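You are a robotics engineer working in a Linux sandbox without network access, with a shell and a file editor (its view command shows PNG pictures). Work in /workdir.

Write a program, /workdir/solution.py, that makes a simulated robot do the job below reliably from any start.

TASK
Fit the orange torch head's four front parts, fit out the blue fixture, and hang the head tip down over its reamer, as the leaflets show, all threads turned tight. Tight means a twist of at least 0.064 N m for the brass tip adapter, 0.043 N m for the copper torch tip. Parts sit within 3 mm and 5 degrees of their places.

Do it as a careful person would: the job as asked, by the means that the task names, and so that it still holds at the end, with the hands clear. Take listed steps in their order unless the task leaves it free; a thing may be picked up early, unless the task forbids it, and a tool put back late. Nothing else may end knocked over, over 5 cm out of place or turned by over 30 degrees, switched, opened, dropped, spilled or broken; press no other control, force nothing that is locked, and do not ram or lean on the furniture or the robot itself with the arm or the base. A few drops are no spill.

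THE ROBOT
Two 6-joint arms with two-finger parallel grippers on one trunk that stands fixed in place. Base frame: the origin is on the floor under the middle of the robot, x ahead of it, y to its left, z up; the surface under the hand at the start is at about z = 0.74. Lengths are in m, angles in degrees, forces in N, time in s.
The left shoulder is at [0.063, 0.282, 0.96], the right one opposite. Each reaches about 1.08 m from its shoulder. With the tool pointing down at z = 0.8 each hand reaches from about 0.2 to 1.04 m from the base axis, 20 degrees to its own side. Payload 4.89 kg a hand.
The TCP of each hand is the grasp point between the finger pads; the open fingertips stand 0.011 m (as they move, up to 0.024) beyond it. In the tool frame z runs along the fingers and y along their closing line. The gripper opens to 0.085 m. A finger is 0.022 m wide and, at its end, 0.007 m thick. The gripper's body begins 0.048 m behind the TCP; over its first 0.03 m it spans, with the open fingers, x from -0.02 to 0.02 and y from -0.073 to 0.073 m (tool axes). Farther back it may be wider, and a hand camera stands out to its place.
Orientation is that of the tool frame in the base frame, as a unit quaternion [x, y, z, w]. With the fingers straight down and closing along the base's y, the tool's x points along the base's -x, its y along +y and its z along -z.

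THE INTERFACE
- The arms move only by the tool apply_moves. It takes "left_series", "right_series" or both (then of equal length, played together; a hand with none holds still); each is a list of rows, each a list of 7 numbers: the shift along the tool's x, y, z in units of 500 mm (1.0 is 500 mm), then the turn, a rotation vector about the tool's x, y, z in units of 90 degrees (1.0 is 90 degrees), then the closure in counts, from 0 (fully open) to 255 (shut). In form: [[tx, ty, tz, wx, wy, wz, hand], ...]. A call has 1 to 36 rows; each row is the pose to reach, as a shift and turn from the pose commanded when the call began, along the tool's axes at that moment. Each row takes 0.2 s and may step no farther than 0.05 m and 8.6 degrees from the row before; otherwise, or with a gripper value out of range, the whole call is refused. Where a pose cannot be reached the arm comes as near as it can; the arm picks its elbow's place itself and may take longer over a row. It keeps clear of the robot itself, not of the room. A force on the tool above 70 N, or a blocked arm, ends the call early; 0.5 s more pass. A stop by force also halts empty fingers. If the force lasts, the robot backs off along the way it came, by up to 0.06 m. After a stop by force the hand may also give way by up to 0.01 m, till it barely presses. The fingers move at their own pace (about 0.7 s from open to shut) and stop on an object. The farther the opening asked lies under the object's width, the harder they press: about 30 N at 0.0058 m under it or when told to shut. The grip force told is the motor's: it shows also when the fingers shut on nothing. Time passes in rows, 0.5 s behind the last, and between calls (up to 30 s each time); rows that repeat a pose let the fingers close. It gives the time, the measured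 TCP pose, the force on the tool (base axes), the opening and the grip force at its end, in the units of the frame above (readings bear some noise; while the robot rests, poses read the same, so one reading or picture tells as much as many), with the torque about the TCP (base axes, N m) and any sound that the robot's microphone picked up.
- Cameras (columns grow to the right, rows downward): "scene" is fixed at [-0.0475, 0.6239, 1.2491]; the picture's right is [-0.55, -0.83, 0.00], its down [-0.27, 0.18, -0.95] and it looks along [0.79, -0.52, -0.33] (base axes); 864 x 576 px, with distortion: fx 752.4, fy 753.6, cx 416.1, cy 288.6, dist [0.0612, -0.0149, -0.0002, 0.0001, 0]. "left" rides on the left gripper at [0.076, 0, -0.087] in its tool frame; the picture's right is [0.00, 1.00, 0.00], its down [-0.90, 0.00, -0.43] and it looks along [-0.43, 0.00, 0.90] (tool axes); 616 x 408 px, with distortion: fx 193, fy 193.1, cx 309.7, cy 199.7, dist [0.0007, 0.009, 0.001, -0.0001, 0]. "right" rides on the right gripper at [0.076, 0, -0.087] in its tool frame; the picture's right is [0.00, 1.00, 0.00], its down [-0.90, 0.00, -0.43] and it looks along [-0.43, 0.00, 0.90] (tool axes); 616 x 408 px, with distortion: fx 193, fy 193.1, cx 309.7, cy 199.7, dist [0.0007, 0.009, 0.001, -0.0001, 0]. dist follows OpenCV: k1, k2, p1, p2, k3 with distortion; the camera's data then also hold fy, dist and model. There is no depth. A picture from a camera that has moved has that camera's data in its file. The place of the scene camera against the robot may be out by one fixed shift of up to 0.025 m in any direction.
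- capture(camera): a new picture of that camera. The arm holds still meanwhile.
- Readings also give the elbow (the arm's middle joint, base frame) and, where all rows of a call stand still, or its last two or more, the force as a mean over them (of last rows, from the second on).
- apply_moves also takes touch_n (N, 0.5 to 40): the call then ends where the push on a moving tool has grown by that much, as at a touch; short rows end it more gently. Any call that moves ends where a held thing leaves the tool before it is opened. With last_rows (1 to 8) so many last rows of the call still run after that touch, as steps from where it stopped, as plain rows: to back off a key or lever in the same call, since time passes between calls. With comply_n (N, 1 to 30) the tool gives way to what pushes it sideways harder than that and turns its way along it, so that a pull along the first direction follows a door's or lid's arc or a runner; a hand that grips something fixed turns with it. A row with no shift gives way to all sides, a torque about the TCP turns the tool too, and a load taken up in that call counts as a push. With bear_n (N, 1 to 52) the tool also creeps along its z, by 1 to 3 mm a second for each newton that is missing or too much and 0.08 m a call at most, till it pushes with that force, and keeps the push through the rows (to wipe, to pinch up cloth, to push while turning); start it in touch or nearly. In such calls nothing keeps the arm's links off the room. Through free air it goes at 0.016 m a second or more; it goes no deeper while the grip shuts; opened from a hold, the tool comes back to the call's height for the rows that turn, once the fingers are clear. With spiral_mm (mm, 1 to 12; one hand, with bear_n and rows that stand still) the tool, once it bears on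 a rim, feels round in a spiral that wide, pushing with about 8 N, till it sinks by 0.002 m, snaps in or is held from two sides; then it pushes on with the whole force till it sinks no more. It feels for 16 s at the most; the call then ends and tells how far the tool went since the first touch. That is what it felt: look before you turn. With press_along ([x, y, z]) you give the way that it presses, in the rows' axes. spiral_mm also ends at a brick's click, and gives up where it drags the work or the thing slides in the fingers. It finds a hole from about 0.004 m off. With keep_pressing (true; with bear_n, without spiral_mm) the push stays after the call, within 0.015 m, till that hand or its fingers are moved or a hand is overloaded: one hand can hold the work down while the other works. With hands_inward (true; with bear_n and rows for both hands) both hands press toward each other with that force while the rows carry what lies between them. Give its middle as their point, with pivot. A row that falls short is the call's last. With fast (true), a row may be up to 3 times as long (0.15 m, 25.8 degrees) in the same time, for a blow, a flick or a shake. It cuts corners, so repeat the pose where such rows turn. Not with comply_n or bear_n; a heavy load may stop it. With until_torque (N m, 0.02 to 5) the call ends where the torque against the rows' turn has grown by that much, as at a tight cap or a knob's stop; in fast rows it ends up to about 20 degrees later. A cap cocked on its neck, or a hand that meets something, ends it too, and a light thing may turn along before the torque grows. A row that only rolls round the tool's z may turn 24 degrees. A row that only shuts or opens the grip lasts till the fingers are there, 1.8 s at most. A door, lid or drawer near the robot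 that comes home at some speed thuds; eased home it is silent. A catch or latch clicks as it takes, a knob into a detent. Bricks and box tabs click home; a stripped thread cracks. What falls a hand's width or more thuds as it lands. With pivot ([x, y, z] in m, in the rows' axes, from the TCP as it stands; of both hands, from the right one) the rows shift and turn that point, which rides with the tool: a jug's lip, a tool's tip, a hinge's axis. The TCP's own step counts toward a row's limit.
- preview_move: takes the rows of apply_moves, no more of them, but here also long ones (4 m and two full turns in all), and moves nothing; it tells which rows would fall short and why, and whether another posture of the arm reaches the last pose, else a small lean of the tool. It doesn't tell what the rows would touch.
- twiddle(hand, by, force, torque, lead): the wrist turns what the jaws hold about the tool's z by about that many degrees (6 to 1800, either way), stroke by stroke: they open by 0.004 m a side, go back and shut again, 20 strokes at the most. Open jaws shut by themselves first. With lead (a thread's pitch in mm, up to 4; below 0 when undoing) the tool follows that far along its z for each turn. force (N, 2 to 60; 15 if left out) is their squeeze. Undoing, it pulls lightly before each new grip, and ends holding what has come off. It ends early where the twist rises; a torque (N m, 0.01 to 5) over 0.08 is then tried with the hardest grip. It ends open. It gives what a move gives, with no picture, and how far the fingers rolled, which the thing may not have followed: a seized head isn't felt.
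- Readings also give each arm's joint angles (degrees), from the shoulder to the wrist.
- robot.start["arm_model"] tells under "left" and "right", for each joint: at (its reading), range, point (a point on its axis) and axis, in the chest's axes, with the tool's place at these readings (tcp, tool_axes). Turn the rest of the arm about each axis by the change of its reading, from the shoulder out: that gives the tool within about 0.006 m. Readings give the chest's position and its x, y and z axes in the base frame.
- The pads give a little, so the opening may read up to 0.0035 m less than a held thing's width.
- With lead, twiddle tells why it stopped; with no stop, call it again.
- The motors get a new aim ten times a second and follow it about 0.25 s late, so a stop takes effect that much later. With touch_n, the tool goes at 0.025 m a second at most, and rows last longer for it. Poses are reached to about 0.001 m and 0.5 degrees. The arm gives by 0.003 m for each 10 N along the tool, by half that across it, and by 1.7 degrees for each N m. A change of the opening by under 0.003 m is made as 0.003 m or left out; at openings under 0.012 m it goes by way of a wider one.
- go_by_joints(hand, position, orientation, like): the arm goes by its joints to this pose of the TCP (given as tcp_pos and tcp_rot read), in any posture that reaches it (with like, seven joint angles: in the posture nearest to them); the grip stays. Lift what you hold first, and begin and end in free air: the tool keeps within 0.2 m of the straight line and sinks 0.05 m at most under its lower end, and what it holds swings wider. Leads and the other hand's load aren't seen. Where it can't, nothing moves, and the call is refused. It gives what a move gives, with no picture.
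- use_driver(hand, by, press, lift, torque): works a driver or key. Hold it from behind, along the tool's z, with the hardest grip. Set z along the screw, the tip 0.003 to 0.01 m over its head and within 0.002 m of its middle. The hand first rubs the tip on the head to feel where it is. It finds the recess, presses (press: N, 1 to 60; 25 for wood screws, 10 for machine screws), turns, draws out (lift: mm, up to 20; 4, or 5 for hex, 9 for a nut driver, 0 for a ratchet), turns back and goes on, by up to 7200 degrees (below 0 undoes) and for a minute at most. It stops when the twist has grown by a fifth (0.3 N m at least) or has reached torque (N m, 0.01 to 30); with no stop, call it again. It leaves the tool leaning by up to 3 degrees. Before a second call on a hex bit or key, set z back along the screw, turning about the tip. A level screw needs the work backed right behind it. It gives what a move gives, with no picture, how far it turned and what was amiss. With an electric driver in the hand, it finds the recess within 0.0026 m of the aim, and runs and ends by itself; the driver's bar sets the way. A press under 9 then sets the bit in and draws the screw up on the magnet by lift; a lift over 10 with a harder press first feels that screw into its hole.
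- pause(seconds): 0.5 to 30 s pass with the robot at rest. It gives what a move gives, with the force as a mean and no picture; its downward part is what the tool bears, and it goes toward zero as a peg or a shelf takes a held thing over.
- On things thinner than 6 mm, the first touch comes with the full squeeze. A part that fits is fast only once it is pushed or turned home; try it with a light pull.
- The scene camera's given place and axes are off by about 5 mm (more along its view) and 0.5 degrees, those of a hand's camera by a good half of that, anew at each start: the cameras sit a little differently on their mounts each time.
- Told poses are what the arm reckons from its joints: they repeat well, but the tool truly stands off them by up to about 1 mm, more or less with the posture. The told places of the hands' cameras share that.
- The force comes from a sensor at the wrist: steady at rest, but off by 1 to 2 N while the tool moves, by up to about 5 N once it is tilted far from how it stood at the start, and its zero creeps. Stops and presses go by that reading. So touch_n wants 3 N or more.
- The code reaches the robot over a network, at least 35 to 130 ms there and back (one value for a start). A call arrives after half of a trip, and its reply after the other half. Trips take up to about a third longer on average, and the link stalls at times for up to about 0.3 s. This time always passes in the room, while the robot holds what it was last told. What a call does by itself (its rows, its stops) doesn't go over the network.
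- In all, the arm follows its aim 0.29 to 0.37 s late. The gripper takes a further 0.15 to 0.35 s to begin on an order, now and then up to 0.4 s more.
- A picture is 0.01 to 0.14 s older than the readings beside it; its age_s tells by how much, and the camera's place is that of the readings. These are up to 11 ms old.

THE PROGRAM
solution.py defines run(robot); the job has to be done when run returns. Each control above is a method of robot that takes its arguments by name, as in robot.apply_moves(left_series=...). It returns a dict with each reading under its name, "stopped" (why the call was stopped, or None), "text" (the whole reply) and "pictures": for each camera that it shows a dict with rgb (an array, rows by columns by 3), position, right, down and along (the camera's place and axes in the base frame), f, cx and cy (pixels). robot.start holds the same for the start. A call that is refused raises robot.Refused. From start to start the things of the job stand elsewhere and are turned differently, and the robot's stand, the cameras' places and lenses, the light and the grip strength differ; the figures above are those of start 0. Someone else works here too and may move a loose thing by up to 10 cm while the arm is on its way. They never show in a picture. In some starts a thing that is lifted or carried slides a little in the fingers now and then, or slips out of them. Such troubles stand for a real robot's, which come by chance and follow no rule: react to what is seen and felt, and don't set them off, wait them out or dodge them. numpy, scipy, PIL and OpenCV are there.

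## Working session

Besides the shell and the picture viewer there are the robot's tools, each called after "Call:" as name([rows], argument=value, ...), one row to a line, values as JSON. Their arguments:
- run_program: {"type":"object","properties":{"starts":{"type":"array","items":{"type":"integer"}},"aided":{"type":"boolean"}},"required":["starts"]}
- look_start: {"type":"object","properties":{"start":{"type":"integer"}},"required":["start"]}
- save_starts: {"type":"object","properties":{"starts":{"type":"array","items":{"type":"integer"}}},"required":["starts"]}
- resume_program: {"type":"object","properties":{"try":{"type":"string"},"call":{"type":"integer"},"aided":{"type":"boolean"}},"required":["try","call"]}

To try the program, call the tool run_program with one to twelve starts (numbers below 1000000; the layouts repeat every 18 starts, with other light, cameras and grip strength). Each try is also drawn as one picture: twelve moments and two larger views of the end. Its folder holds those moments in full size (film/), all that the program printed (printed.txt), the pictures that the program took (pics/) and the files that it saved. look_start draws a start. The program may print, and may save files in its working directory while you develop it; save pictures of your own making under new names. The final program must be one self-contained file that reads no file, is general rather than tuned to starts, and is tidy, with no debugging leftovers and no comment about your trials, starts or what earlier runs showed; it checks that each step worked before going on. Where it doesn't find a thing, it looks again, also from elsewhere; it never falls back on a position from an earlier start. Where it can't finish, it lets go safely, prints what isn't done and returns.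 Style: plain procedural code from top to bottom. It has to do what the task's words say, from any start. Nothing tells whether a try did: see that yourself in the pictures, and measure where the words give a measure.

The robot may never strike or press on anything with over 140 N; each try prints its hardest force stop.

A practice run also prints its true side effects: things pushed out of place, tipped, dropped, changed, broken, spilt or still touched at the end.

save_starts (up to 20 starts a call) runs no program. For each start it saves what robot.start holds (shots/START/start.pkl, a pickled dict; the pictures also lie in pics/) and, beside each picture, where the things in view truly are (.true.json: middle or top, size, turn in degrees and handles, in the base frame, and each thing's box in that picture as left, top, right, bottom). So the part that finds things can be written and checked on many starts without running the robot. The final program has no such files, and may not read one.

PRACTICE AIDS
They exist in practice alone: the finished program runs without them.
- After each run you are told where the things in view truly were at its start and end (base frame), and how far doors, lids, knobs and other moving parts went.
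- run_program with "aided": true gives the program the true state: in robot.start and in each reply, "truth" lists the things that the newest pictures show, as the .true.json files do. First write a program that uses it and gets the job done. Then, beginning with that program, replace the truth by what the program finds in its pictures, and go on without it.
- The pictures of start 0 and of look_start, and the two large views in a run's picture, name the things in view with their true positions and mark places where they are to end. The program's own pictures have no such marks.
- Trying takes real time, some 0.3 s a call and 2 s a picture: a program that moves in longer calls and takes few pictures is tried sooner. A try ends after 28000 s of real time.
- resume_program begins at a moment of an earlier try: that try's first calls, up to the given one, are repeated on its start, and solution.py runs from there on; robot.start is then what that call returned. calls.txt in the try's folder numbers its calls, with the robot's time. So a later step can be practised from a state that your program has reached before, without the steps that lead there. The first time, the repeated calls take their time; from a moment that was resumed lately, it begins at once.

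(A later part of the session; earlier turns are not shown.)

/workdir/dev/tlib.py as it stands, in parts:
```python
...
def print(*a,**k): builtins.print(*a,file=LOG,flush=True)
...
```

```bash
cd /workdir && cat src/c_see.py src/d_move.py
```

```text
# ---------------------------------------------------------------- pictures

def make_view(camera, picture):
    """A hand camera's picture with its data, ready to be measured in."""
    view = {"camera": camera, "told": told_camera(picture), "rgb": np.asarray(picture["rgb"], np.uint8),
            "focal": np.array([picture["f"], picture.get("fy", picture["f"])], float),
            "centre": np.array([picture["cx"], picture["cy"]], float),
            "dist": np.array(picture.get("dist", np.zeros(5)), float)}
    view["smooth"] = cv2.GaussianBlur(view["rgb"].astype(np.float32), (0, 0), 0.7)
    view["free"] = np.ones(view["rgb"].shape[:2], np.uint8)
    if camera in arms:
        width = latest[camera + "_width"]
        balls = np.vstack([finger_balls(width), body_balls(width)])
        mount = arms[camera]["mount"] @ arms[camera]["correction"]
        depths = into_frame(mount, balls[:, :3])[:, 2]
        for pixel, depth, radius in zip(project(view, balls[:, :3], mount), depths, balls[:, 3]):
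            if depth > 0.03:
                cv2.circle(view["free"], np.round(pixel).astype(int).tolist(),
                           int(view["focal"][0] * (radius + 0.002) / depth) + 1, 0, -1)
    return view


def camera_of(view):
    return view["told"] @ arms[view["camera"]]["correction"] if view["camera"] in arms else view["told"]


def project(view, points, camera=None):
    """Pixels of points in the base frame; those outside the lens's field land far off the picture."""
    local = into_frame(camera_of(view) if camera is None else camera, points)
    depth = np.maximum(local[..., 2], 1e-4)
    x, y = local[..., 0] / depth, local[..., 1] / depth
    k1, k2, p1, p2, k3 = view["dist"]
    rr = x * x + y * y
    scale = 1 + rr * (k1 + rr * (k2 + rr * k3))
    pixels = np.stack([x * scale + 2 * p1 * x * y + p2 * (rr + 2 * x * x),
                       y * scale + p1 * (rr + 2 * y * y) + 2 * p2 * x * y], -1) * view["focal"] + view["centre"]
    pixels[rr > 1.3 * np.sum((view["centre"] / view["focal"]) ** 2)] = -1000
    return pixels


def sample(image, pixels):
    """Values of an image between its pixels; zero outside it."""
    flat = pixels.reshape(-1, 2).astype(np.float32)
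    padded = np.pad(flat, ((0, -len(flat) % 256 + 256 * (len(flat) == 0)), (0, 0))).reshape(-1, 256, 2)
    values = cv2.remap(image, padded, None, cv2.INTER_LINEAR)
    return values.reshape(-1, *image.shape[2:])[:len(flat)].reshape(*pixels.shape[:-1], *image.shape[2:])


def blocked(eye, points, solids):
    """Which points are hidden from the eye behind one of the solids."""
    hidden = np.zeros(len(points), bool)
    for frame, half in solids:
        start = into_frame(frame, points)
        ray = into_frame(frame, eye) - start + 1e-9
        slabs = slice(2, 3) if len(half) == 2 else slice(0, 3)
        size = half[-1:] if len(half) == 2 else half
        ends = np.sort([(-size - start[:, slabs]) / ray[:, slabs], (size - start[:, slabs]) / ray[:, slabs]], axis=0)
        enter, leave = ends[0].max(1), ends[1].min(1)
        if len(half) == 2:
            a, b = np.sum(ray[:, :2] ** 2, 1), np.sum(ray[:, :2] * start[:, :2], 1)
            root = np.sqrt(np.maximum(b * b - a * (np.sum(start[:, :2] ** 2, 1) - half[0] ** 2), 0))
            enter, leave = np.maximum(enter, (-b - root) / a), np.minimum(leave, (-b + root) / a)
        hidden |= (np.minimum(leave, 1) - np.maximum(enter, 0)) * np.linalg.norm(ray, axis=1) > 0.002
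    return hidden


def edge_pixels(view, frame, edges):
    """Where a model's edges lie in the picture, and the directions square to them, to their right."""
    pixels = project(view, into_base(frame, edges[:, :3]))
    along = unit(project(view, into_base(frame, edges[:, :3] + 1e-4 * edges[:, 3:6])) - pixels)
    return pixels, np.c_[-along[:, 1], along[:, 0]]


def find_edges(view, pixels, normals, reach, darker_right=False):
    """The offset in pixels to the clearest edge across each model edge, and that edge's contrast."""
    offsets = np.arange(-reach - 0.5, reach + 0.51, 0.25)
    line = pixels[:, None] + normals[:, None] * offsets[:, None]
    aside = normals[:, None, ::-1] * [1, -1]
    colours = sum(sample(view["smooth"], line + k * aside) for k in (-1, 0, 1)) / 3
    steps = ndimage.gaussian_filter1d(colours[:, :-4] - colours[:, 4:], 1.2, axis=1, mode="nearest")
    contrast = steps[..., 0] if darker_right else np.linalg.norm(steps, axis=2) / np.sqrt(3)
    offsets = offsets[2:-2]
    peaks = (contrast[:, 1:-1] >= contrast[:, :-2]) & (contrast[:, 1:-1] > contrast[:, 2:])
    merit = peaks * np.sqrt(np.maximum(contrast[:, 1:-1], 0)) * np.exp(-0.5 * (offsets[1:-1] / reach) ** 2)
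    rows, best = np.arange(len(pixels)), merit.argmax(1) + 1
    before, at, after = (contrast[rows, best + k] for k in (-1, 0, 1))
    between = np.clip(0.5 * (before - after) / np.minimum(before - 2 * at + after, -1e-6), -1, 1)
    return offsets[best] + 0.25 * between, at * (merit.max(1) > 0)


def in_the_open(view, pixels):
    height, width = view["free"].shape
    inside = np.all((pixels > 4) & (pixels < [width - 5, height - 5]), axis=-1)
    return inside & (sample(view["free"], pixels) > 0)


def slopes(function, count):
    """A function's value at zero and its derivatives there."""
    value = function(np.zeros(count))
    return value, np.stack([(function(step) - value) / 1e-5 for step in 1e-5 * np.eye(count)], -1)


def fit_fixture(hand, views, frame, reaches, cover=(), calibrate=True):
    """Fit the fixture's pose, and with it the camera's true seat on the hand; returns the pose and the share of edges met."""
    leeway = np.array([0.02, 0.02, 0.004, 0.001, 0.001, 0.1] + ([0.003] * 3 + [0.007] * 3 if calibrate else [1e-6] * 6))
    first, share = frame, 0.0
    for reach in reaches:
        drift = np.r_[difference(first, frame), difference(np.eye(4), arms[hand]["correction"]) * calibrate]
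        normal, right = np.diag(leeway ** -2.0), -drift / leeway ** 2
        met = []
        for view in views:
            camera = camera_of(view)
            pixels, normals = edge_pixels(view, frame, FIXTURE_EDGES)
            seen = in_the_open(view, pixels) & ~blocked(camera[:3, 3], into_base(frame, FIXTURE_EDGES[:, :3]),
                                                        [box_solid(frame, *BLOCK), *cover])
            if seen.sum() < 10:
                continue
            points, normals = FIXTURE_EDGES[seen, :3], normals[seen]
            offsets, contrast = find_edges(view, pixels[seen], normals, reach, darker_right=True)
            _, slope = slopes(lambda change: np.sum(normals * project(
                view, into_base(nudged(frame, change[:6]), points), nudged(camera, change[6:])), 1), 12)
            weights = (contrast > 5) / (1 + (offsets / (0.2 * reach)) ** 2)
            normal += slope.T @ (slope * weights[:, None])
            right += slope.T @ (offsets * weights)
            met.extend((contrast > 5) & (abs(offsets) < 0.8))
        change = np.linalg.solve(normal, right)
        frame = nudged(frame, change[:6])
        arms[hand]["correction"] = nudged(arms[hand]["correction"], change[6:])
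        share = np.mean(met) if met else 0.0
    return frame, share


def visible_outline(view, kind, frame, cover):
    """The part's edges that this view shows, with their pixels and normals."""
    eye = camera_of(view)[:3, 3]
    edges = outline(kind, into_frame(frame, eye))
    pixels, normals = edge_pixels(view, frame, edges)
    seen = in_the_open(view, pixels) & ~blocked(eye, into_base(frame, edges[:, :3]), cover)
    return edges[seen], pixels[seen], normals[seen]


def fit_part(views, kind, frame, leeway, reaches=(4, 3, 2, 1.5, 1.5), cover=(), pivot=None):
    """Move a part's model onto its edges in the views.

    Leeway tells how far it may be off along (m) and about (rad) the pivot's axes, by default those
    of the base at the part's middle. Returns the pose and the share of edges met.
    """
    if pivot is None:
        pivot = pose(into_base(frame, UP * length_of(kind) / 2))
    seat, change, share = inverse(pivot) @ frame, np.zeros(6), 0.0
    stiffness = np.maximum(leeway, 1e-6) ** -2.0
    for reach in reaches:
        normal, right, met = np.diag(stiffness), -stiffness * change, []
        trials = [nudged(pivot, change + step) @ seat for step in 1e-5 * np.eye(6)]
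        for view in views:
            edges, pixels, normals = visible_outline(view, kind, frame, cover)
            if len(edges) < 6:
                continue
            offsets, contrast = find_edges(view, pixels, normals, reach)
            moved = project(view, np.array([into_base(trial, edges[:, :3]) for trial in trials]))
            slope = np.sum((moved - pixels) * normals, 2).T / 1e-5
            weights = contrast ** 2 / (contrast ** 2 + 64) / (1 + (offsets / (0.3 * reach)) ** 2)
            normal += slope.T @ (slope * weights[:, None])
            right += slope.T @ (offsets * weights)
            met.extend((contrast > 3) & (abs(offsets) < 0.8))
        change = change + np.linalg.solve(normal, right)
        frame = nudged(pivot, change) @ seat
        share = np.mean(met) if met else 0.0
    return frame, share


# ---------------------------------------------------------------- clearance

def fingertip(width):
    """How far the fingertips stand beyond the TCP at this opening."""
    return np.sqrt(0.0575 ** 2 - (0.037 - (WIDEST - width) / 2) ** 2) - 0.033


def chain(start, end, radius, count):
    """A row of balls, each as x, y, z and radius."""
    return np.c_[np.linspace(start, end, count), np.full(count, radius)]


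def finger_balls(width):
    inner, tip = width / 2, fingertip(width)
    rows = []
    for x in (-0.009, 0, 0.009):
        rows.append(chain([x, inner + 0.002, tip - 0.002], [x, inner + 0.002, tip - 0.036], 0.002, 7))
        rows.append(chain([x, inner + 0.0055, tip - 0.002], [x, inner + 0.012, tip - 0.036], 0.002, 7))
    one = np.vstack(rows)
    return np.vstack([one, one * [1, -1, 1, 1]])


def body_balls(width):
    inner, tip = width / 2, fingertip(width)
    rows = []
    for x in (-0.008, 0.008):
        rows.append(chain([x, inner + 0.012, tip - 0.042], [x, inner + 0.025, tip - 0.052], 0.007, 3))
        rows.append(chain([x, inner + 0.025, tip - 0.052], [x, 0.058, -0.085], 0.008, 6))
        rows.append(chain([1.5 * x, inner + 0.009, tip - 0.046], [1.5 * x, 0.013, -0.077], 0.008, 6))
    one = np.vstack(rows)
    return np.vstack([one, one * [1, -1, 1, 1],
                      chain([0, -0.02, -0.085], [0, 0.02, -0.085], 0.026, 3),
                      chain([0, 0, -0.105], [0, 0, -0.26], 0.044, 8),
                      chain([0.082, 0, -0.1], [0.082, 0, -0.1], 0.032, 1),
                      chain([0.045, 0, -0.13], [0.065, 0, -0.12], 0.022, 2)])


def arm_balls(hand, joints):
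    arm = arms[hand]
    points, across = arm["points"], arm["axes"][1]
    frames = link_frames(hand, joints)
    wrist = arm["tool"][:3, 3] - arm["tool_length"] * arm["tool"][:3, 2]
    inner_elbow = points[2] + across * (across @ (points[1] - points[2]))
    links = [(1, points[1], inner_elbow, 0.062, 8), (2, inner_elbow, points[2], 0.065, 3),
             (2, points[2], points[3], 0.048, 12),
             (2, points[3] + 0.02 * unit(points[3] - points[4]), points[4], 0.047, 6),
             (3, points[4] + 0.02 * unit(points[4] - wrist), wrist, 0.047, 5)]
    return np.vstack([chain(into_base(frames[k], a), into_base(frames[k], b), radius, count)
                      for k, a, b, radius, count in links])


def placed(frame, balls):
    return np.c_[into_base(frame, balls[:, :3]), balls[:, 3]]


def distance_to(solid, points):
    """Signed distance to a box (three half sizes) or a cylinder (radius and half length)."""
    frame, half = solid
    local = np.abs(into_frame(frame, points))
    if len(half) == 2:
        local = np.stack([np.hypot(local[..., 0], local[..., 1]), local[..., 2]], -1)
    over = local - half
    return np.linalg.norm(np.maximum(over, 0), axis=-1) + np.minimum(over.max(-1), 0)


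def gap(balls, solids):
    """The least distance between the balls and the solids, up to 0.1 m."""
    middle = balls[:, :3].mean(0)
    reach = np.max(np.linalg.norm(balls[:, :3] - middle, axis=1) + balls[:, 3])
    least = 0.1
    for solid in solids:
        if np.linalg.norm(solid[0][:3, 3] - middle) - np.linalg.norm(solid[1]) - reach < least:
            least = min(least, np.min(distance_to(solid, balls[:, :3]) - balls[:, 3]))
    return least


def whole_arm(hand, joints, tool, width):
    balls = [finger_balls(width), body_balls(width)]
    if arms[hand]["load"] is not None:
        balls.append(arms[hand]["load"])
    return np.vstack([placed(tool, np.vstack(balls)), arm_balls(hand, joints)])


def gap_to_other_arm(hand, balls):
    idle = other(hand)
    joints = np.delete(latest[idle + "_joint angles"], 2)
    others = np.vstack([placed(tool_pose(idle), chain([0, 0, -0.03], [0, 0, -0.25], 0.085, 4)), arm_balls(idle, joints)])
    apart = np.linalg.norm(balls[:, None, :3] - others[None, :, :3], axis=2)
    return np.min(apart - balls[:, 3:] - others[:, 3])


def way_gap(hand, way, solids):
    """The least clearance of arm, hand and load along a way; below zero if it cannot be gone."""
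    least = 0.1
    width = WIDEST if arms[hand]["load"] is None else latest[hand + "_width"]
    for tool in way:
        joints = joints_for(hand, tool)
        if joints is None or least < -0.01:
            return -1.0
        balls = whole_arm(hand, joints, tool, width)
        least = min(least, gap(balls, solids), gap_to_other_arm(hand, balls) - 0.01)
    return least


# ---------------------------------------------------------------- moving

def note(reply):
    latest.update(reply)
    return reply


def closure_for(width):
    return float(np.clip(255 * (1 - width / WIDEST), 0, 255))


def follow(robot, hand, way, width=None, **options):
    """Take the tool through the poses of a way; returns the last reply."""
    if width is not None:
        arms[hand]["closure"] = closure_for(width)
    for first in range(0, len(way), 36):
        start = tool_pose(hand)
        changes = [difference(start, tool) for tool in way[first:first + 36]]
        rows = [[*map(float, change[:3] / 0.5), *map(float, change[3:] / (np.pi / 2)), arms[hand]["closure"]]
                for change in changes]
        reply = note(robot.apply_moves(**{hand + "_series": rows}, **options))
        if reply["stopped"]:
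            break
    return reply


def swing(hand, start, end):
    """Poses from start to end with all joints turning evenly, or None if either is out of reach."""
    first, last = joints_for(hand, start), joints_for(hand, end)
    if first is None or last is None:
        return None
    count = len(straight(start, end))
    while True:
        way = [pose_at(hand, first + (last - first) * k / count) for k in range(1, count)] + [end]
        if all(len(straight(a, b, 0.045, 7.8)) == 1 for a, b in zip([start] + way, way)):
            return way
        count += 1 + count // 6


def find_way(hand, start, end, solids):
    """A clear way between two poses: direct, or up, across and down."""
    wanted = min(0.025, way_gap(hand, [start, end], solids) - 0.002)
    best, best_gap = None, min(wanted, 0.002)
    low = min(start[2, 3], end[2, 3])
    for back in (0.0, 0.08, 0.16):
        for height in low + np.array([0.0, 0.05, 0.1, 0.16, 0.22, 0.3, 0.38]):
            rise = shifted(start, [-back * (start[0, 3] > 0.55), 0, max(0, height - start[2, 3])])
            fall = shifted(end, [-back * (end[0, 3] > 0.55), 0, max(0, height - end[2, 3])])
            across = swing(hand, rise, fall)
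            if across is None:
                continue
            way = straight(start, rise) + across + straight(fall, end)
            clear = way_gap(hand, way, solids)
            if clear >= wanted:
                return way
            if clear > best_gap:
                best, best_gap = way, clear
    return best


def travel(robot, hand, goal, width=None):
    way = find_way(hand, tool_pose(hand), goal, obstacles())
    if way is None:
        raise Trouble("no clear way for the %s hand" % hand)
    reply = follow(robot, hand, way, width)
    if reply["stopped"]:
        raise Trouble("the %s hand was stopped on its way: %s" % (hand, reply["stopped"]))
```

```bash
cd /workdir && cat dev/tlib.py dev/x1.py dev/p3.py dev/load.py dev/vlib.py
```

```text
import pickle, json
TRUTH={}
SHOTS=[]
def absorb(r):
    for t in r.get('truth') or []:
        key=t['name']
        if key=='silver reserve nozzle':
            near=[k for k,v in TRUTH.items() if k.startswith(key) and np.linalg.norm(np.subtract(v['centre'],t['centre']))<0.02]
            key=near[0] if near else key+str(len(TRUTH))
        TRUTH[key]=t
def show(h,tag=''):
    r=latest
    extra=[l for l in r['text'].split('\n') if not l.startswith(('left_','right_','chest','time_s','left joints','right joints'))]
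    print(tag,'#%d'%NCALL[0],'t',r['time_s'],h[0],r[h+'_tcp_pos'],r[h+'_tcp_rot'],'F',r[h+'_contact_force'],'T',r[h+'_torque'],'w',r[h+'_width'],'g',r[h+'_grasp_force'],'stop',r['stopped'],extra,flush=True)
NCALL=[0]
def note(reply):
    latest.update(reply); NCALL[0]+=1; return reply
def shot(robot,h,tag=''):
    r=note(robot.capture(camera=h)); absorb(r)
    p=dict(r['pictures'][h]); p['hand']=h; p['tag']=tag; p['truth']=r.get('truth')
    if h!='scene': p['tool']=tool_pose(h); p['width']=latest[h+'_width']
    SHOTS.append(p); return p
def dump(): pickle.dump(SHOTS,open('shots.pkl','wb'))
import builtins
LOG=open('log.txt','w')
def print(*a,**k): builtins.print(*a,file=LOG,flush=True)
def show(h,tag=''):
    r=latest
    extra=[l[:170] for l in r['text'].split('\n') if not l.startswith(('left_','right_','chest','time_s','left joints','right joints'))]
    extra=[l.replace('the force on the tool changed by as much as was asked','TOUCH').split('; the commanded pose now')[0] for l in extra]
    print(tag,'#%d'%NCALL[0],'t',r['time_s'],h[0],r[h+'_tcp_pos'],'F',r[h+'_contact_force'],'w',r[h+'_width'],'g',r[h+'_grasp_force'],extra or '')
KIND={'reamer':'reamer','head rest':'rest','small oil flask':'flask','yellow spatter cup':'spatter cup','silver reserve nozzle':'reserve','orange torch head':'head','brass spray cup':'spray cup','brass tip adapter':'adapter','white gas diffuser':'diffuser','copper torch tip':'tip','copper torch nozzle':'nozzle'}
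GRIPS={"adapter":(10,12),"diffuser":(5,20),"tip":(10.5,10),"nozzle":(28,27),"reserve":(28,27),"reamer":(24.5,13),"rest":(90,52),"spray cup":(12,34),"flask":(46,38),"spatter cup":(14,50)}
import copy
STATES={}
def note(reply):
    latest.update(reply); NCALL[0]+=1; return reply
def mark(tag):
    STATES[NCALL[0]]=copy.deepcopy((arms,world)); pickle.dump(STATES,open('states.pkl','wb')); print('MARK',tag,NCALL[0])
def obstacles(without=()):
    S=[(pose([0.8,0,0.64]),np.array([0.65,1,0.1]))]+fixture_solids(world['fixture']['left'])+[box_solid(world['fixture']['left'],39,71,115,215,18)]+world['boards']
    for n,t in world['things'].items():
        if n not in without and not t.get('held'): S+=solids_of(t['kind'],t['frame'])
    return S
def look(robot,h,tag=''): return make_view(h,shot(robot,h,tag))
def truly(kind,F):
    ts=[t for t in SHOTS[-1]['truth'] if KIND.get(t['name'])==kind]; c=into_base(F,UP*length_of(kind)/2)
    if not ts: return 'unseen'
    t=min(ts,key=lambda t:np.linalg.norm(t['centre']-c))
    return 'TRUE %s yaw %s tilt %s est %s tilt %.1f'%(t['centre'],t['yaw'],t['tilt'],c.round(4),angle_between(F[:3,2],UP))
def park(robot,h): travel(robot,h,pose([0.40,0.52*(1 if h=='left' else -1),1.12],FINGERS_DOWN))
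def go(robot,h,T,width=None,step=0.04,**o): return follow(robot,h,straight(tool_pose(h),T,step),width,**o)
def settle(robot,h,T):
    for k in range(3):
        go(robot,h,T); d=difference(T,tool_pose(h)); print('   settle',(d*1000).round(1))
        if np.abs(d[:3]).max()<0.0003 and np.abs(d[3:]).max()<0.005: break
def grip(robot,h,w): return follow(robot,h,[tool_pose(h)],w)
def stance(h,T,w,S):
    g=0.1
    for b in (0,0.025,0.05):
        t=shifted(T,-b*T[:3,2]); q=joints_for(h,t)
        if q is None: return -1
        g=min(g,gap(np.vstack([placed(t,np.vstack([finger_balls(w),body_balls(w)])),arm_balls(h,q)]),S[1:]))
    return g
def best_yaw(h,p,w,S,yaws):
    return max(yaws,key=lambda y:min(stance(h,pose(p,tool_axes(y)),w,S),0.012)-abs(wrapped(y))*2e-5)
def spin_of(F): return np.degrees(np.arctan2(F[1,0],F[0,0]))
def pick(robot,h,name):
    t=world['things'][name]; k=t['kind']; gh,w=np.array(GRIPS[k])*MM; up=UP*(gh+fingertip(w))
    yaws=spin_of(t['frame'])+np.arange(0,360,{'adapter':60,'tip':60,'spatter cup':180}.get(k,15))
    y=best_yaw(h,t['frame'][:3,3]+up,w+0.02,obstacles([name]),yaws)
    travel(robot,h,pose(t['frame'][:3,3]+UP*(length_of(k)+0.04),tool_axes(y)),w+0.02); show(h,'above '+name)
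    v=look(robot,h,'pre '+name)
    F,sh=fit_part([v],k,t['frame'],[.005,.005,0.0003,0,0,0.1],cover=obstacles([name])[1:]); print('  fit',round(sh,2),truly(k,F))
    if k=='spatter cup': y+=spin_of(F)-spin_of(t['frame'])
    T=pose(F[:3,3]+up,tool_axes(y)); go(robot,h,shifted(T,UP*0.002),touch_n=6); show(h,'down'); settle(robot,h,T)
    grip(robot,h,0); show(h,'shut')
    seat=inverse(tool_pose(h))@F; seat[1,3]=0; t['held']=True
    go(robot,h,shifted(T,UP*0.05),step=0.015); arms[h]['load']=placed(seat,hull_of(k)); arms[h]['seat']=seat; show(h,'lifted')
def hover(robot,h,name,target,above):
    t=world['things'][name]; k=t['kind']; seat=arms[h]['seat']; w=latest[h+'_width']
    onhead=k in('adapter','diffuser','tip','nozzle')
    base=world['things']['head']['frame'] if onhead else world['fixture'][h]
    p=into_base(base,np.array(target)*MM)
    y=best_yaw(h,p+UP*seat[2,3],w+0.012,obstacles(),[0,180] if k=='spatter cup' else np.arange(0,360,15))
    travel(robot,h,pose(p+UP*(seat[2,3]+above),tool_axes(y))); v=look(robot,h,'hover '+name); T=tool_pose(h)
    F0=T@seat
    F,sh=fit_part([v],k,F0,[.001,.0005,.0004,.01,.03,.1 if k in('adapter','tip') else .01],pivot=T@pose([0,0,0.012]))
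    print('  inhand',round(sh,2),(into_frame(T,F[:3,3])*1000).round(1),(seat[:3,3]*1000).round(1),truly(k,F))
    Ff,sh=fit_part([v],k,F0,[.003,.003,.003,.05,.05,.1],pivot=T@pose([0,0,0.012])); print('  free',(into_frame(T,Ff[:3,3])*1000).round(1),(T[:3,:3].T@Ff[:3,2]).round(3))
    if onhead:
        b2,sh=fit_part([v],'head',base,[.003,.003,.0003,.003,.003,0],cover=solids_of(k,F)+obstacles(['head'])[1:],pivot=pose(into_base(base,UP*.18)))
    else: b2,sh=fit_fixture(h,[v],base,(3,2,1.5,1.5),cover=solids_of(k,F)+obstacles()[11:],calibrate=False)
    p2=into_base(b2,np.array(target)*MM); print('  target',round(sh,2),p.round(4),p2.round(4))
    seat=inverse(T)@F; arms[h]['seat']=seat
    goal=pose(p2,turn(UP,spin_of(F) if k!='spatter cup' else spin_of(F)-wrapped(spin_of(F)-spin_of(b2),180)))@inverse(seat)
    settle(robot,h,shifted(goal,UP*0.003)); return goal
def depth(h,goal): return ((tool_pose(h)[:3,3]-goal[:3,3])*1000).round(1)
def release(robot,h,name):
    t=world['things'][name]; t['frame']=tool_pose(h)@arms[h]['seat']
    grip(robot,h,GRIPS[t['kind']][1]*MM+0.012); show(h,'opened'); arms[h]['load']=None; t['held']=False
    go(robot,h,shifted(tool_pose(h),UP*(length_of(t['kind'])-GRIPS[t['kind']][0]*MM+0.025)),step=0.02)
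    v=look(robot,h,'after '+name); F,sh=fit_part([v],t['kind'],t['frame'],[.0005,.0005,.004,.02,.02,.3]); t['frame']=F
    print('  AFTER',name,round(sh,2),truly(t['kind'],F))
def setup(robot):
    latest.update(robot.start); learn_arms(robot.start); absorb(robot.start)
    H=np.array(TRUTH['orange torch head']['centre'][:2])
    world['fixture']={h:pose([*H,0.74]) for h in HANDS}; world['boards']=[]
    world['things']={(KIND[t['name']]+(n[-1] if 'silver' in n else '')):{'kind':KIND[t['name']],'frame':pose(np.array(t['centre'])-UP*length_of(KIND[t['name']])/2,turn(UP,t['yaw']+90*(KIND[t['name']] in('spatter cup','adapter','head'))))} for n,t in TRUTH.items() if t['name'] in KIND}
    for h in ('right','left'):
        park(robot,other(h)); vs=[]
        for yaw,pitch in ((0,10),(-100,-10),(100,-10)):
            R=tool_axes(yaw,pitch); travel(robot,h,pose([H[0],H[1]-0.18,0.9],R),0.085); vs.append(look(robot,h,'cal'))
        world['fixture'][h],sh=fit_fixture(h,vs,world['fixture'][h],(8,8,6,5,4,3,2,1.5,1.5,1.5),cover=obstacles()[11:])
        print(h,sh,world['fixture'][h][:3,3].round(4),(difference(np.eye(4),arms[h]['correction'])*1000).round(2))
def resume(robot,run,call):
    a,w=pickle.load(open(f'/workdir/runs/{run}/states.pkl','rb'))[call]; arms.update(a); world.update(w); latest.update(robot.start); NCALL[0]=call
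def settle(robot,h,T):
    go(robot,h,T)
    for k in range(3):
        d=difference(tool_pose(h),T); print('   settle',(d*1000).round(1))
        if np.linalg.norm(d[:2])<0.00045: break
        go(robot,h,nudged(tool_pose(h),d*[.6,.6,.6,0,0,0]))
def lower(robot,h,name,goal,deep,n=4):
    go(robot,h,shifted(tool_pose(h),UP*(goal[2,3]-deep-tool_pose(h)[2,3])),step=0.003,touch_n=n); show(h,'touch'); print('  depth',depth(h,goal))
def bear(robot,h,goal,n,rows=3,**o):
    follow(robot,h,[tool_pose(h)]*rows,bear_n=n,**o); show(h,'bear %s %s'%(n,o)); print('  depth',depth(h,goal))
def run(robot):
  try:
    resume(robot,'007_start0',36); h='left'
    arms[h]['seat'][2,3]+=0.0037
    for t in world['things'].values(): t['frame']=shifted(t['frame'],[-0.0008,-0.001,-0.002])
    release(robot,h,'adapter'); mark('adapter done')
    pick(robot,h,'diffuser'); goal=hover(robot,h,'diffuser',(0,0,218),0.012); world['goal']=goal; mark('diffuser hover')
    lower(robot,h,'diffuser',goal,0.034); look(robot,h); print(truly('diffuser',tool_pose(h)@arms[h]['seat']))
    if depth(h,goal)[2]>-5: bear(robot,h,goal,8,spiral_mm=3); lower(robot,h,'diffuser',goal,0.034)
    for n in (6,12,18,26): bear(robot,h,goal,n)
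    go(robot,h,shifted(tool_pose(h),UP*0.001)); show(h,'back')
    release(robot,h,'diffuser'); mark('diffuser done')
    pick(robot,h,'tip'); goal=hover(robot,h,'tip',(0,0,218),0.012); world['goal']=goal; mark('tip hover')
    lower(robot,h,'tip',goal,0.008); look(robot,h); print(truly('tip',tool_pose(h)@arms[h]['seat'])); mark('tip on')
    if depth(h,goal)[2]>-1.5: bear(robot,h,goal,8,spiral_mm=3)
    note(robot.twiddle(hand=h,by=1800,force=20,torque=0.052,lead=1.0)); show(h,'twiddle'); print(depth(h,goal))
    release(robot,h,'tip'); mark('tip done')
    pick(robot,h,'nozzle'); goal=hover(robot,h,'nozzle',(0,0,240),0.012); world['goal']=goal; mark('nozzle hover')
    lower(robot,h,'nozzle',goal,0.072); look(robot,h); print(truly('nozzle',tool_pose(h)@arms[h]['seat']))
    if depth(h,goal)[2]>-55: bear(robot,h,goal,8,spiral_mm=3); lower(robot,h,'nozzle',goal,0.072)
    for n in (6,12,18,26): bear(robot,h,goal,n)
    release(robot,h,'nozzle'); mark('nozzle done')
    travel(robot,h,pose([0.6,0.3,1.0],tool_axes(0))); rng=np.random.default_rng(0); c=np.zeros(3); D=[]
    for i in range(70):
        n=rng.uniform(-1.5,1.5,3)*[1,1,i>45]; d=n-c; c=n
        note(robot.apply_moves(left_series=[[*[float(x/500) for x in d],0,0,0,arms[h]['closure']]])); D.append([*c,*latest['left_tcp_pos']])
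    np.save('scan.npy',D)
  finally: dump()
import glob
for f in sorted(glob.glob('/workdir/src/*.py')): exec(compile(open(f).read(),f,'exec'))
exec(open('/workdir/dev/vlib.py').read())
import pickle,sys,time,glob,json
from PIL import Image, ImageDraw
np.set_printoptions(suppress=True,linewidth=200,precision=4)
def load_start(s):
    d=pickle.load(open(f'/workdir/shots/{s}/start.pkl','rb')); latest.update(d); learn_arms(d); return d
def load_views(run):
    V=[]
    for p in pickle.load(open(f'/workdir/runs/{run}/shots.pkl','rb')):
        if p['hand']!='scene':
            h=p['hand']; latest[h+'_width']=p['width']; latest[h+'_tcp_pos']=p['tool'][:3,3]; latest[h+'_tcp_rot']=Rotation.from_matrix(p['tool'][:3,:3]).as_quat()
        v=make_view(p['hand'],p); v['tag']=p['tag']; v['truth']=p['truth']; v['tool']=p.get('tool'); V.append(v)
    return V
def plane_pic(v,origin,ex,ey,xr,yr,ppm,gain=1.0,grid=10):
    xs=np.arange(xr[0],xr[1],1/ppm); ys=np.arange(yr[1],yr[0],-1/ppm)
    P=np.array(origin)+(xs[None,:,None]*ex+ys[:,None,None]*ey)*MM
    px=project(v,P).astype(np.float32)
    im=cv2.remap(v['rgb'],px,None,cv2.INTER_CUBIC)
    im=Image.fromarray(np.clip(im*gain,0,255).astype(np.uint8)); d=ImageDraw.Draw(im)
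    for x in range(int(np.ceil(xr[0]/grid))*grid,int(xr[1]),grid):
        u=(x-xr[0])*ppm; d.line([(u,0),(u,5)],fill=(0,255,0)); d.text((u-6,6),str(x),fill=(255,255,0))
        for y in range(int(np.ceil(yr[0]/grid))*grid,int(yr[1]),grid):
            w=(yr[1]-y)*ppm; d.point([(u,w),(u+1,w),(u-1,w),(u,w+1),(u,w-1)],fill=(0,255,0))
    for y in range(int(np.ceil(yr[0]/grid))*grid,int(yr[1]),grid):
        w=(yr[1]-y)*ppm; d.text((1,w-5),str(y),fill=(255,255,0))
    return im
def montage(ims,cols,out):
    rows=[ims[i:i+cols] for i in range(0,len(ims),cols)]
    m=Image.new('RGB',(max(sum(i.width for i in r) for r in rows),sum(max(i.height for i in r) for r in rows)))
    y=0
    for r in rows:
        x=0
        for i in r: m.paste(i,(x,y)); x+=i.width
        y+=max(i.height for i in r)
    m.save(out); print(m.size)
KIND={'reamer':'reamer','head rest':'rest','small oil flask':'flask','yellow spatter cup':'spatter cup','silver reserve nozzle':'reserve','orange torch head':'head','brass spray cup':'spray cup','brass tip adapter':'adapter','white gas diffuser':'diffuser','copper torch tip':'tip','copper torch nozzle':'nozzle'}
def overlay(v,kind,F,size=300,gain=1.3,pad=10,label=None):
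    e,px,n=visible_outline(v,kind,F,())
    al=project(v,into_base(F,rims_of(kind)[:,:3])); al=al[al[:,0]>-500]
    if len(al)==0: al=np.array([[0,0],[616,408.]])
    al=np.clip(al,0,[616,408]); c=(al.min(0)+al.max(0))/2; half=(al.max(0)-al.min(0)).max()/2+pad; s=size/(2*half)
    M=np.array([[s,0,-s*(c[0]-half)],[0,s,-s*(c[1]-half)]])
    im=cv2.warpAffine(np.clip(v['rgb']*gain,0,255).astype(np.uint8),M,(size,size),flags=cv2.INTER_CUBIC)
    for u in px@M[:,:2].T+M[:,2]: cv2.circle(im,tuple(np.round(u).astype(int).tolist()),1,(0,255,0),-1)
    im=Image.fromarray(im)
    if label: ImageDraw.Draw(im).text((3,3),label,fill=(255,255,0))
    return im
def truth_frame(t):
    k=KIND[t['name']]
    R=turn(UP,t['yaw']+(90 if k=='spatter cup' else 0))
    return pose(np.array(t['centre'])-R[:,2]*length_of(k)/2,R)
```

View /workdir/start0/pics/000_scene.png

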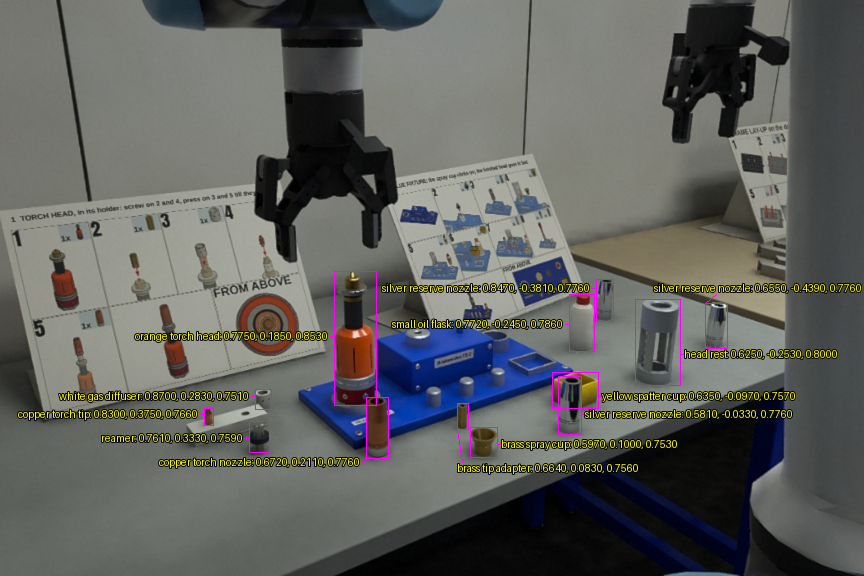

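```bash
cd /workdir && ls runs runs/009_start0 shots/1 shots/1/pics v | head -120 && cat runs/009_start0/log.txt | cut -c1-260
```

```text
runs:
003_start4
004_start8
005_start0
005_start1
006_start0
006_start1
007_start0
008_start0
009_start0

runs/009_start0:
calls.txt
film
film.png
log.txt
pics
printed.txt
scan.npy
shots.pkl
solution.py
states.pkl

shots/1:
pics
start.pkl

shots/1/pics:
000_left.json
000_left.png
000_left.true.json
000_right.json
000_right.png
000_right.true.json
000_scene.json
000_scene.png
000_scene.true.json

v:
a.png
b.png
c.png
m0.png
m1.png
m2.png
m3.png
opened #37 t 165.7 l [0.7758, 0.1839, 0.9779] F [-0.1, -0.5, -0.6] w 0.0244 g 0.2 
  AFTER adapter 0.74 TRUE [0.775, 0.185, 0.958] yaw 148.0 tilt 0 est [0.7748 0.1836 0.9568] tilt 0.9
MARK adapter done 39
above diffuser #40 t 170.9 l [0.8698, 0.2821, 0.7994] F [0.0, -0.2, 0.6] w 0.0404 g 0.1 
  fit 0.9 TRUE [0.87, 0.283, 0.751] yaw 155.0 tilt 0 est [0.8702 0.2817 0.749 ] tilt 0.0
down #42 t 173.1 l [0.8695, 0.2814, 0.7698] F [0.1, -0.2, 0.0] w 0.0404 g 0.1 
   settle [ 1.  -0.  -0.1  2.  -0.2  2.3]
   settle [-0.2 -0.4 -0.7  2.  -0.2  2.3]
   settle [-0.3  0.3  0.4  2.  -0.2  2.3]
shut #46 t 177.6 l [0.87, 0.2817, 0.7677] F [0.1, -0.2, -0.2] w 0.0192 g 29.3 
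lifted #47 t 179.2 l [0.8696, 0.2816, 0.8169] F [-0.1, -0.4, -0.2] w 0.0192 g 29.6 
  inhand 0.85 [-0.7 -0.3 29.7] [-0.2  0.  29.7] TRUE [0.774, 0.185, 0.996] yaw 165.0 tilt 1 est [0.7744 0.1837 0.9942] tilt 1.0
  free [-0.9 -0.5 30. ] [ 0.013 -0.008 -1.   ]
  target 0.62 [0.7742 0.184  0.972 ] [0.7743 0.1833 0.972 ]
   settle [ 0.4  0.8  0.7 -3.5  2.9  0.1]
   settle [-0.4  0.1 -0.6 -3.5  2.9  0.1]
MARK diffuser hover 51
touch #52 t 185.9 l [0.7737, 0.1837, 1.002] F [-0.2, -0.7, 0.7] w 0.0192 g 30.3 ['stopped in row 3 (left hand): TOUCH']
  depth [-0.2 -0.1  0.3]
TRUE [0.774, 0.184, 0.985] yaw 165.0 tilt 0 est [0.7742 0.1832 0.9833] tilt 0.3
bear 8 {'spiral_mm': 3} #54 t 203.5 l [0.7743, 0.1813, 1.0021] F [-0.7, 1.7, 7.6] w 0.0192 g 30.0 ['the left tool went since the first touch: [0.0006, -0.0024, 0.0003]']
  depth [ 0.4 -2.5  0.4]
touch #55 t 204.7 l [0.7738, 0.1803, 1.002] F [-0.6, -1.1, -0.1] w 0.0192 g 29.8 ['stopped in row 3 (left hand): TOUCH']
  depth [-0.1 -3.5  0.3]
bear 6 {} #56 t 206.1 l [0.7738, 0.1805, 1.0019] F [-1.0, -0.2, 7.7] w 0.0192 g 29.8 
  depth [-0.1 -3.3  0.2]
bear 12 {} #57 t 207.6 l [0.7739, 0.1805, 1.0019] F [-1.7, -0.1, 11.2] w 0.0192 g 29.5 
  depth [-0.  -3.3  0.2]
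bear 18 {} #58 t 208.9 l [0.7741, 0.1804, 1.0018] F [-2.4, -0.2, 18.6] w 0.0192 g 29.9 
  depth [ 0.2 -3.4  0.1]
bear 26 {} #59 t 210.3 l [0.7741, 0.1802, 0.9985] F [-2.2, 0.5, 21.0] w 0.0192 g 29.8 
  depth [ 0.2 -3.6 -3.2]
back #60 t 211.3 l [0.7738, 0.1802, 0.9985] F [0.3, 0.7, 19.2] w 0.0192 g 30.0 
opened #61 t 213.5 l [0.774, 0.1802, 0.9986] F [0.0, -0.4, 0.3] w 0.0316 g 0.0 
  AFTER diffuser 0.16 TRUE [0.783, 0.138, 0.767] yaw 37.0 tilt 84 est [0.7744 0.1797 0.9809] tilt 0.6
MARK diffuser done 63
above tip #64 t 218.9 l [0.8294, 0.374, 0.8191] F [-0.1, -0.1, 0.2] w 0.0316 g 0.1 
  fit 0.89 TRUE [0.83, 0.375, 0.766] yaw -90.0 tilt 0 est [0.8302 0.3736 0.764 ] tilt 0.0
down #66 t 221.2 l [0.8298, 0.3735, 0.7865] F [0.1, -0.4, 0.4] w 0.0316 g 0.1 
   settle [-0.3 -0.2 -0.4 -1.9 -0.5 -6. ]
shut #68 t 223.6 l [0.8303, 0.3733, 0.7842] F [-0.4, 0.1, 0.2] w 0.0096 g 29.8 
lifted #69 t 225.1 l [0.8309, 0.3743, 0.8347] F [-0.2, -0.5, -0.2] w 0.0096 g 29.9 
  inhand 0.57 [-0.3  0.1 34.6] [ 0.1  0.  34.7] TRUE [0.772, 0.185, 1.001] yaw -30.0 tilt 1 est [0.7719 0.1843 0.9982] tilt 0.3
  free [-0.2  0.2 34.4] [-0.003 -0.    -1.   ]
  target 0.67 [0.7742 0.184  0.972 ] [0.7748 0.1829 0.972 ]
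   settle [-0.4  0.1 -0.5 -5.2 -2.6  0. ]
MARK tip hover 72
touch #73 t 231.0 l [0.7754, 0.1824, 1.003] F [-0.4, 0.1, -4.2] w 0.0096 g 29.9 ['stopped in row 4 (left hand): TOUCH']
  depth [ 0.5 -0.1 -3.7]
TRUE [0.775, 0.184, 0.987] yaw -30.0 tilt 0 est [0.7753 0.1829 0.9829] tilt 0.1
MARK tip on 74
twiddle #75 t 296.7 l [0.7763, 0.1828, 1.0028] F [-0.2, -0.1, -0.1] w 0.0156 g 0.1 ['fingers rolled: 1150.0', 'strokes: 7']
[ 1.4  0.3 -3.9]
opened #76 t 298.1 l [0.7763, 0.1828, 1.0028] F [-0.4, -0.2, 0.1] w 0.0223 g 0.1 
  AFTER tip 0.78 TRUE [0.775, 0.185, 0.982] yaw -100.0 tilt 0 est [0.7759 0.1831 0.9823] tilt 0.4
MARK tip done 78
above nozzle #79 t 307.0 l [0.6707, 0.2095, 0.8503] F [0.0, -0.3, 0.5] w 0.0475 g 0.2 
  fit 0.7 TRUE [0.672, 0.211, 0.776] yaw -141.0 tilt 0 est [0.6723 0.2096 0.774 ] tilt 0.0
down #81 t 310.2 l [0.6729, 0.2094, 0.7921] F [0.3, -0.1, 0.3] w 0.0475 g 0.0 
   settle [ 0.5 -0.   0.1  0.3  6.  -1.3]
   settle [-0.3 -0.5 -0.2 -1.6  8.1 -3.3]
   settle [-0.3 -0.5 -0.1 -1.6  8.1 -3.3]
shut #86 t 315.6 l [0.6724, 0.2087, 0.79] F [-0.3, -0.2, -0.2] w 0.026 g 29.8 
lifted #87 t 317.2 l [0.6723, 0.2097, 0.8402] F [-0.2, -0.1, -1.8] w 0.026 g 29.9 
  inhand 0.88 [ 1.  -0.6 51.6] [ 0.6  0.  52. ] TRUE [0.773, 0.185, 1.044] yaw -135.0 tilt 0 est [0.7739 0.184  1.0419] tilt 1.0
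  free [ 1.5 -0.8 50.6] [-0.008  0.001 -1.   ]
  target 0.66 [0.7742 0.184  0.994 ] [0.7743 0.1829 0.994 ]
   settle [ 0.1  0.2  0.5  7.4  1.2 -0.1]
MARK nozzle hover 90
touch #91 t 326.9 l [0.7751, 0.1833, 0.9858] F [0.3, -0.2, -5.1] w 0.026 g 29.8 ['stopped in row 24 (left hand): TOUCH']
  depth [  0.6  -0.3 -59.8]
TRUE [0.775, 0.184, 0.972] yaw -135.0 tilt 1 est [0.7749 0.1828 0.9702] tilt 0.4
bear 6 {} #93 t 328.5 l [0.7752, 0.1834, 0.984] F [-0.9, 0.9, 4.8] w 0.026 g 29.4 
  depth [  0.7  -0.2 -61.6]
bear 12 {} #94 t 329.9 l [0.7753, 0.1836, 0.983] F [-1.5, 0.8, 9.3] w 0.026 g 29.9 
  depth [  0.8   0.  -62.6]
bear 18 {} #95 t 331.2 l [0.7759, 0.1831, 0.9812] F [-0.7, 1.9, 14.5] w 0.026 g 29.4 
  depth [  1.4  -0.5 -64.4]
bear 26 {} #96 t 332.6 l [0.7757, 0.1832, 0.9737] F [-0.6, 2.4, 14.3] w 0.026 g 30.3 ['heard: snap']
  depth [  1.2  -0.4 -71.9]
opened #97 t 334.8 l [0.7756, 0.1834, 0.9736] F [0.2, -0.4, 0.5] w 0.0389 g 0.1 
  AFTER nozzle 0.86 TRUE [0.775, 0.185, 0.964] yaw -135.0 tilt 0 est [0.7756 0.1828 0.9614] tilt 0.5
MARK nozzle done 99
```

```bash
cd /workdir && python -c "
import numpy as np
np.set_printoptions(suppress=True,linewidth=200,precision=2)
D=np.load('runs/009_start0/scan.npy')
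c=D[:,:3]*[-1,1,-1]; p=D[:,3:]*1000-[600,300,1000]
for ax in range(3):
    o=np.argsort(c[:,ax]); print(ax); print(c[o,ax]); print(p[o,ax])
"; head -c 1500 runs/009_start0/calls.txt; sed -n 48,56p runs/009_start0/calls.txt | cut -c1-300
```

```text
0
[-1.48 -1.44 -1.43 -1.38 -1.38 -1.35 -1.33 -1.31 -1.3  -1.28 -1.17 -1.16 -1.14 -1.14 -1.09 -1.08 -1.07 -0.97 -0.97 -0.93 -0.91 -0.89 -0.77 -0.66 -0.57 -0.51 -0.46 -0.41 -0.35 -0.32 -0.28 -0.28 -0.24
 -0.24 -0.23 -0.21 -0.19 -0.12 -0.07  0.01  0.03  0.04  0.18  0.22  0.26  0.26  0.28  0.29  0.31  0.43  0.47  0.49  0.57  0.6   0.64  0.78  0.9   0.94  0.97  1.05  1.13  1.18  1.25  1.28  1.3   1.32
  1.38  1.41  1.45  1.47]
[-1.7 -1.  -1.3 -1.4 -0.7 -0.9 -1.7 -1.  -1.4 -1.4 -1.  -1.1 -1.2 -0.7 -1.4 -1.  -1.1 -1.2 -1.  -1.1 -0.4 -0.8 -0.9 -0.3 -0.3 -0.7 -0.3  0.  -0.7 -0.1 -0.2 -0.2 -0.2 -0.7  0.1  0.4 -0.3 -0.3  0.4
  0.4  0.1  0.3  0.5  0.4  0.5 -0.4 -0.3  0.5  0.7  0.3  0.5  0.7  0.5  0.6  0.4  0.9  1.1  1.5  1.5  1.2  1.2  1.2  1.7  1.7  1.1  1.   1.7  1.4  1.5  0.9]
1
[-1.48 -1.4  -1.23 -1.16 -1.12 -1.05 -0.92 -0.9  -0.82 -0.82 -0.81 -0.76 -0.72 -0.69 -0.69 -0.68 -0.6  -0.55 -0.49 -0.4  -0.39 -0.36 -0.35 -0.33 -0.25 -0.23 -0.21 -0.17 -0.12 -0.06 -0.    0.03  0.04
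  0.08  0.09  0.18  0.21  0.26  0.27  0.31  0.36  0.39  0.51  0.52  0.56  0.64  0.66  0.69  0.7   0.7   0.94  0.94  0.95  0.95  1.    1.02  1.04  1.09  1.13  1.17  1.23  1.23  1.27  1.28  1.33  1.36
  1.4   1.42  1.43  1.44]
[-1.1 -1.8 -1.2 -1.8 -1.2 -1.3 -0.7 -1.4 -0.7 -1.5 -1.8 -1.3 -1.3 -1.1 -0.9 -1.2 -0.7 -0.7 -0.8 -1.1 -0.8 -0.6 -0.7 -0.5 -0.5 -0.3 -0.4 -0.7 -0.7 -0.2  0.4  0.5 -0.4 -0.5 -0.4  0.   0.   0.2 -0.2
  0.1 -0.5 -0.6  0.5  0.4  0.   0.6  0.2  0.1  0.4 -0.4  0.7  0.5  0.8  0.6  0.5  1.1  1.2  0.9  1.1  0.1  1.1  1.2  0.7  0.7  0.8  1.2  0.8  1.   1.3  0.7]
2
[-1.45 -1.39 -1.09 -1.09 -0.99 -0.83 -0.82 -0.74 -0.73 -0.61 -0.5  -0.18 -0.16 -0.08  0.   -0.   -0.    0.    0.    0.    0.   -0.    0.   -0.   -0.   -0.    0.    0.   -0.   -0.   -0.    0.   -0.
  0.   -0.   -0.   -0.   -0.   -0.    0.   -0.    0.    0.   -0.   -0.    0.   -0.    0.   -0.   -0.    0.   -0.    0.    0.   -0.    0.   -0.    0.    0.   -0.    0.21  0.47  0.54  0.91  0.95  1.
  1.06  1.08  1.26  1.37]
[-2.1 -2.  -1.6 -2.4 -1.9 -1.6 -2.1 -1.6 -1.8 -1.8 -1.7 -1.  -1.  -0.9 -0.6 -0.7 -0.4 -0.4 -0.6 -0.5 -0.3 -0.3 -0.6 -0.4 -0.6 -0.6 -0.6 -0.7 -0.7 -0.5 -0.6 -0.6 -0.4 -0.3 -0.4 -0.4 -0.4 -0.5 -0.4
 -0.6 -0.6 -0.4 -0.9 -1.3 -1.  -0.9 -0.9 -0.8 -1.1 -0.8 -0.7 -1.1 -1.  -1.  -1.  -1.1 -0.5 -0.5 -0.5 -0.4 -0.5  0.   0.1  0.1 -0.1  0.1  0.2  0.1 -0.1  0.1]
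1 3.2 s apply_moves
2 6.5 s apply_moves
3 6.6 s capture
4 10.7 s apply_moves
5 10.8 s capture
6 17.2 s apply_moves
7 17.3 s capture
8 24.0 s apply_moves
9 30.4 s apply_moves
10 30.5 s capture
11 34.5 s apply_moves
12 34.6 s capture
13 41.1 s apply_moves
14 41.2 s capture
15 46.2 s apply_moves
16 46.3 s capture
17 48.5 s apply_moves
18 49.5 s apply_moves
19 50.5 s apply_moves
20 51.5 s apply_moves
21 53.1 s apply_moves
22 54.7 s apply_moves
23 57.5 s apply_moves
24 57.6 s capture
25 58.7 s apply_moves
26 59.7 s apply_moves
27 60.7 s apply_moves
28 62.7 s apply_moves
29 62.8 s capture
30 63.9 s pause
31 115.2 s twiddle
32 115.2 s capture
33 151.8 s twiddle
34 151.9 s capture
35 164.4 s twiddle
36 164.5 s capture
37 165.7 s apply_moves
38 167.1 s apply_moves
39 167.2 s capture
40 170.9 s apply_moves
41 171.0 s capture
42 173.1 s apply_moves
43 174.0 s apply_moves
44 175.0 s apply_moves
45 176.0 s apply_moves
46 177.6 s apply_moves
47 179.2 s apply_moves
48 182.5 s apply_moves
49 182.6 s capture
50 183.6 s apply_moves
51 184.7 s apply_moves
52 185.9 s apply_moves
53 186.1 s capture
54 203.5 s apply_moves
55 204.7 s apply_moves
56 206.1 s apply_moves
57 207.6 s apply_moves
58 208.9 s apply_moves
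59 210.3 s apply_moves
60 211.3 s apply_moves
61 213.5 s apply_moves
62 214.9 s apply_moves
63 215.0 s capture
64 218.9 s apply_moves
65 219.0 s capture
66 221.2 s apply_moves
67 222.2 s apply_moves
68 223.6 s apply_moves
69 225.1 s apply_moves
70 228.2 s apply_moves
71 228.3 s capture
72 48 182.5 s apply_moves
49 182.6 s capture
50 183.6 s apply_moves
51 184.7 s apply_moves
52 185.9 s apply_moves
53 186.1 s capture
54 203.5 s apply_moves
55 204.7 s apply_moves
56 206.1 s apply_moves
```

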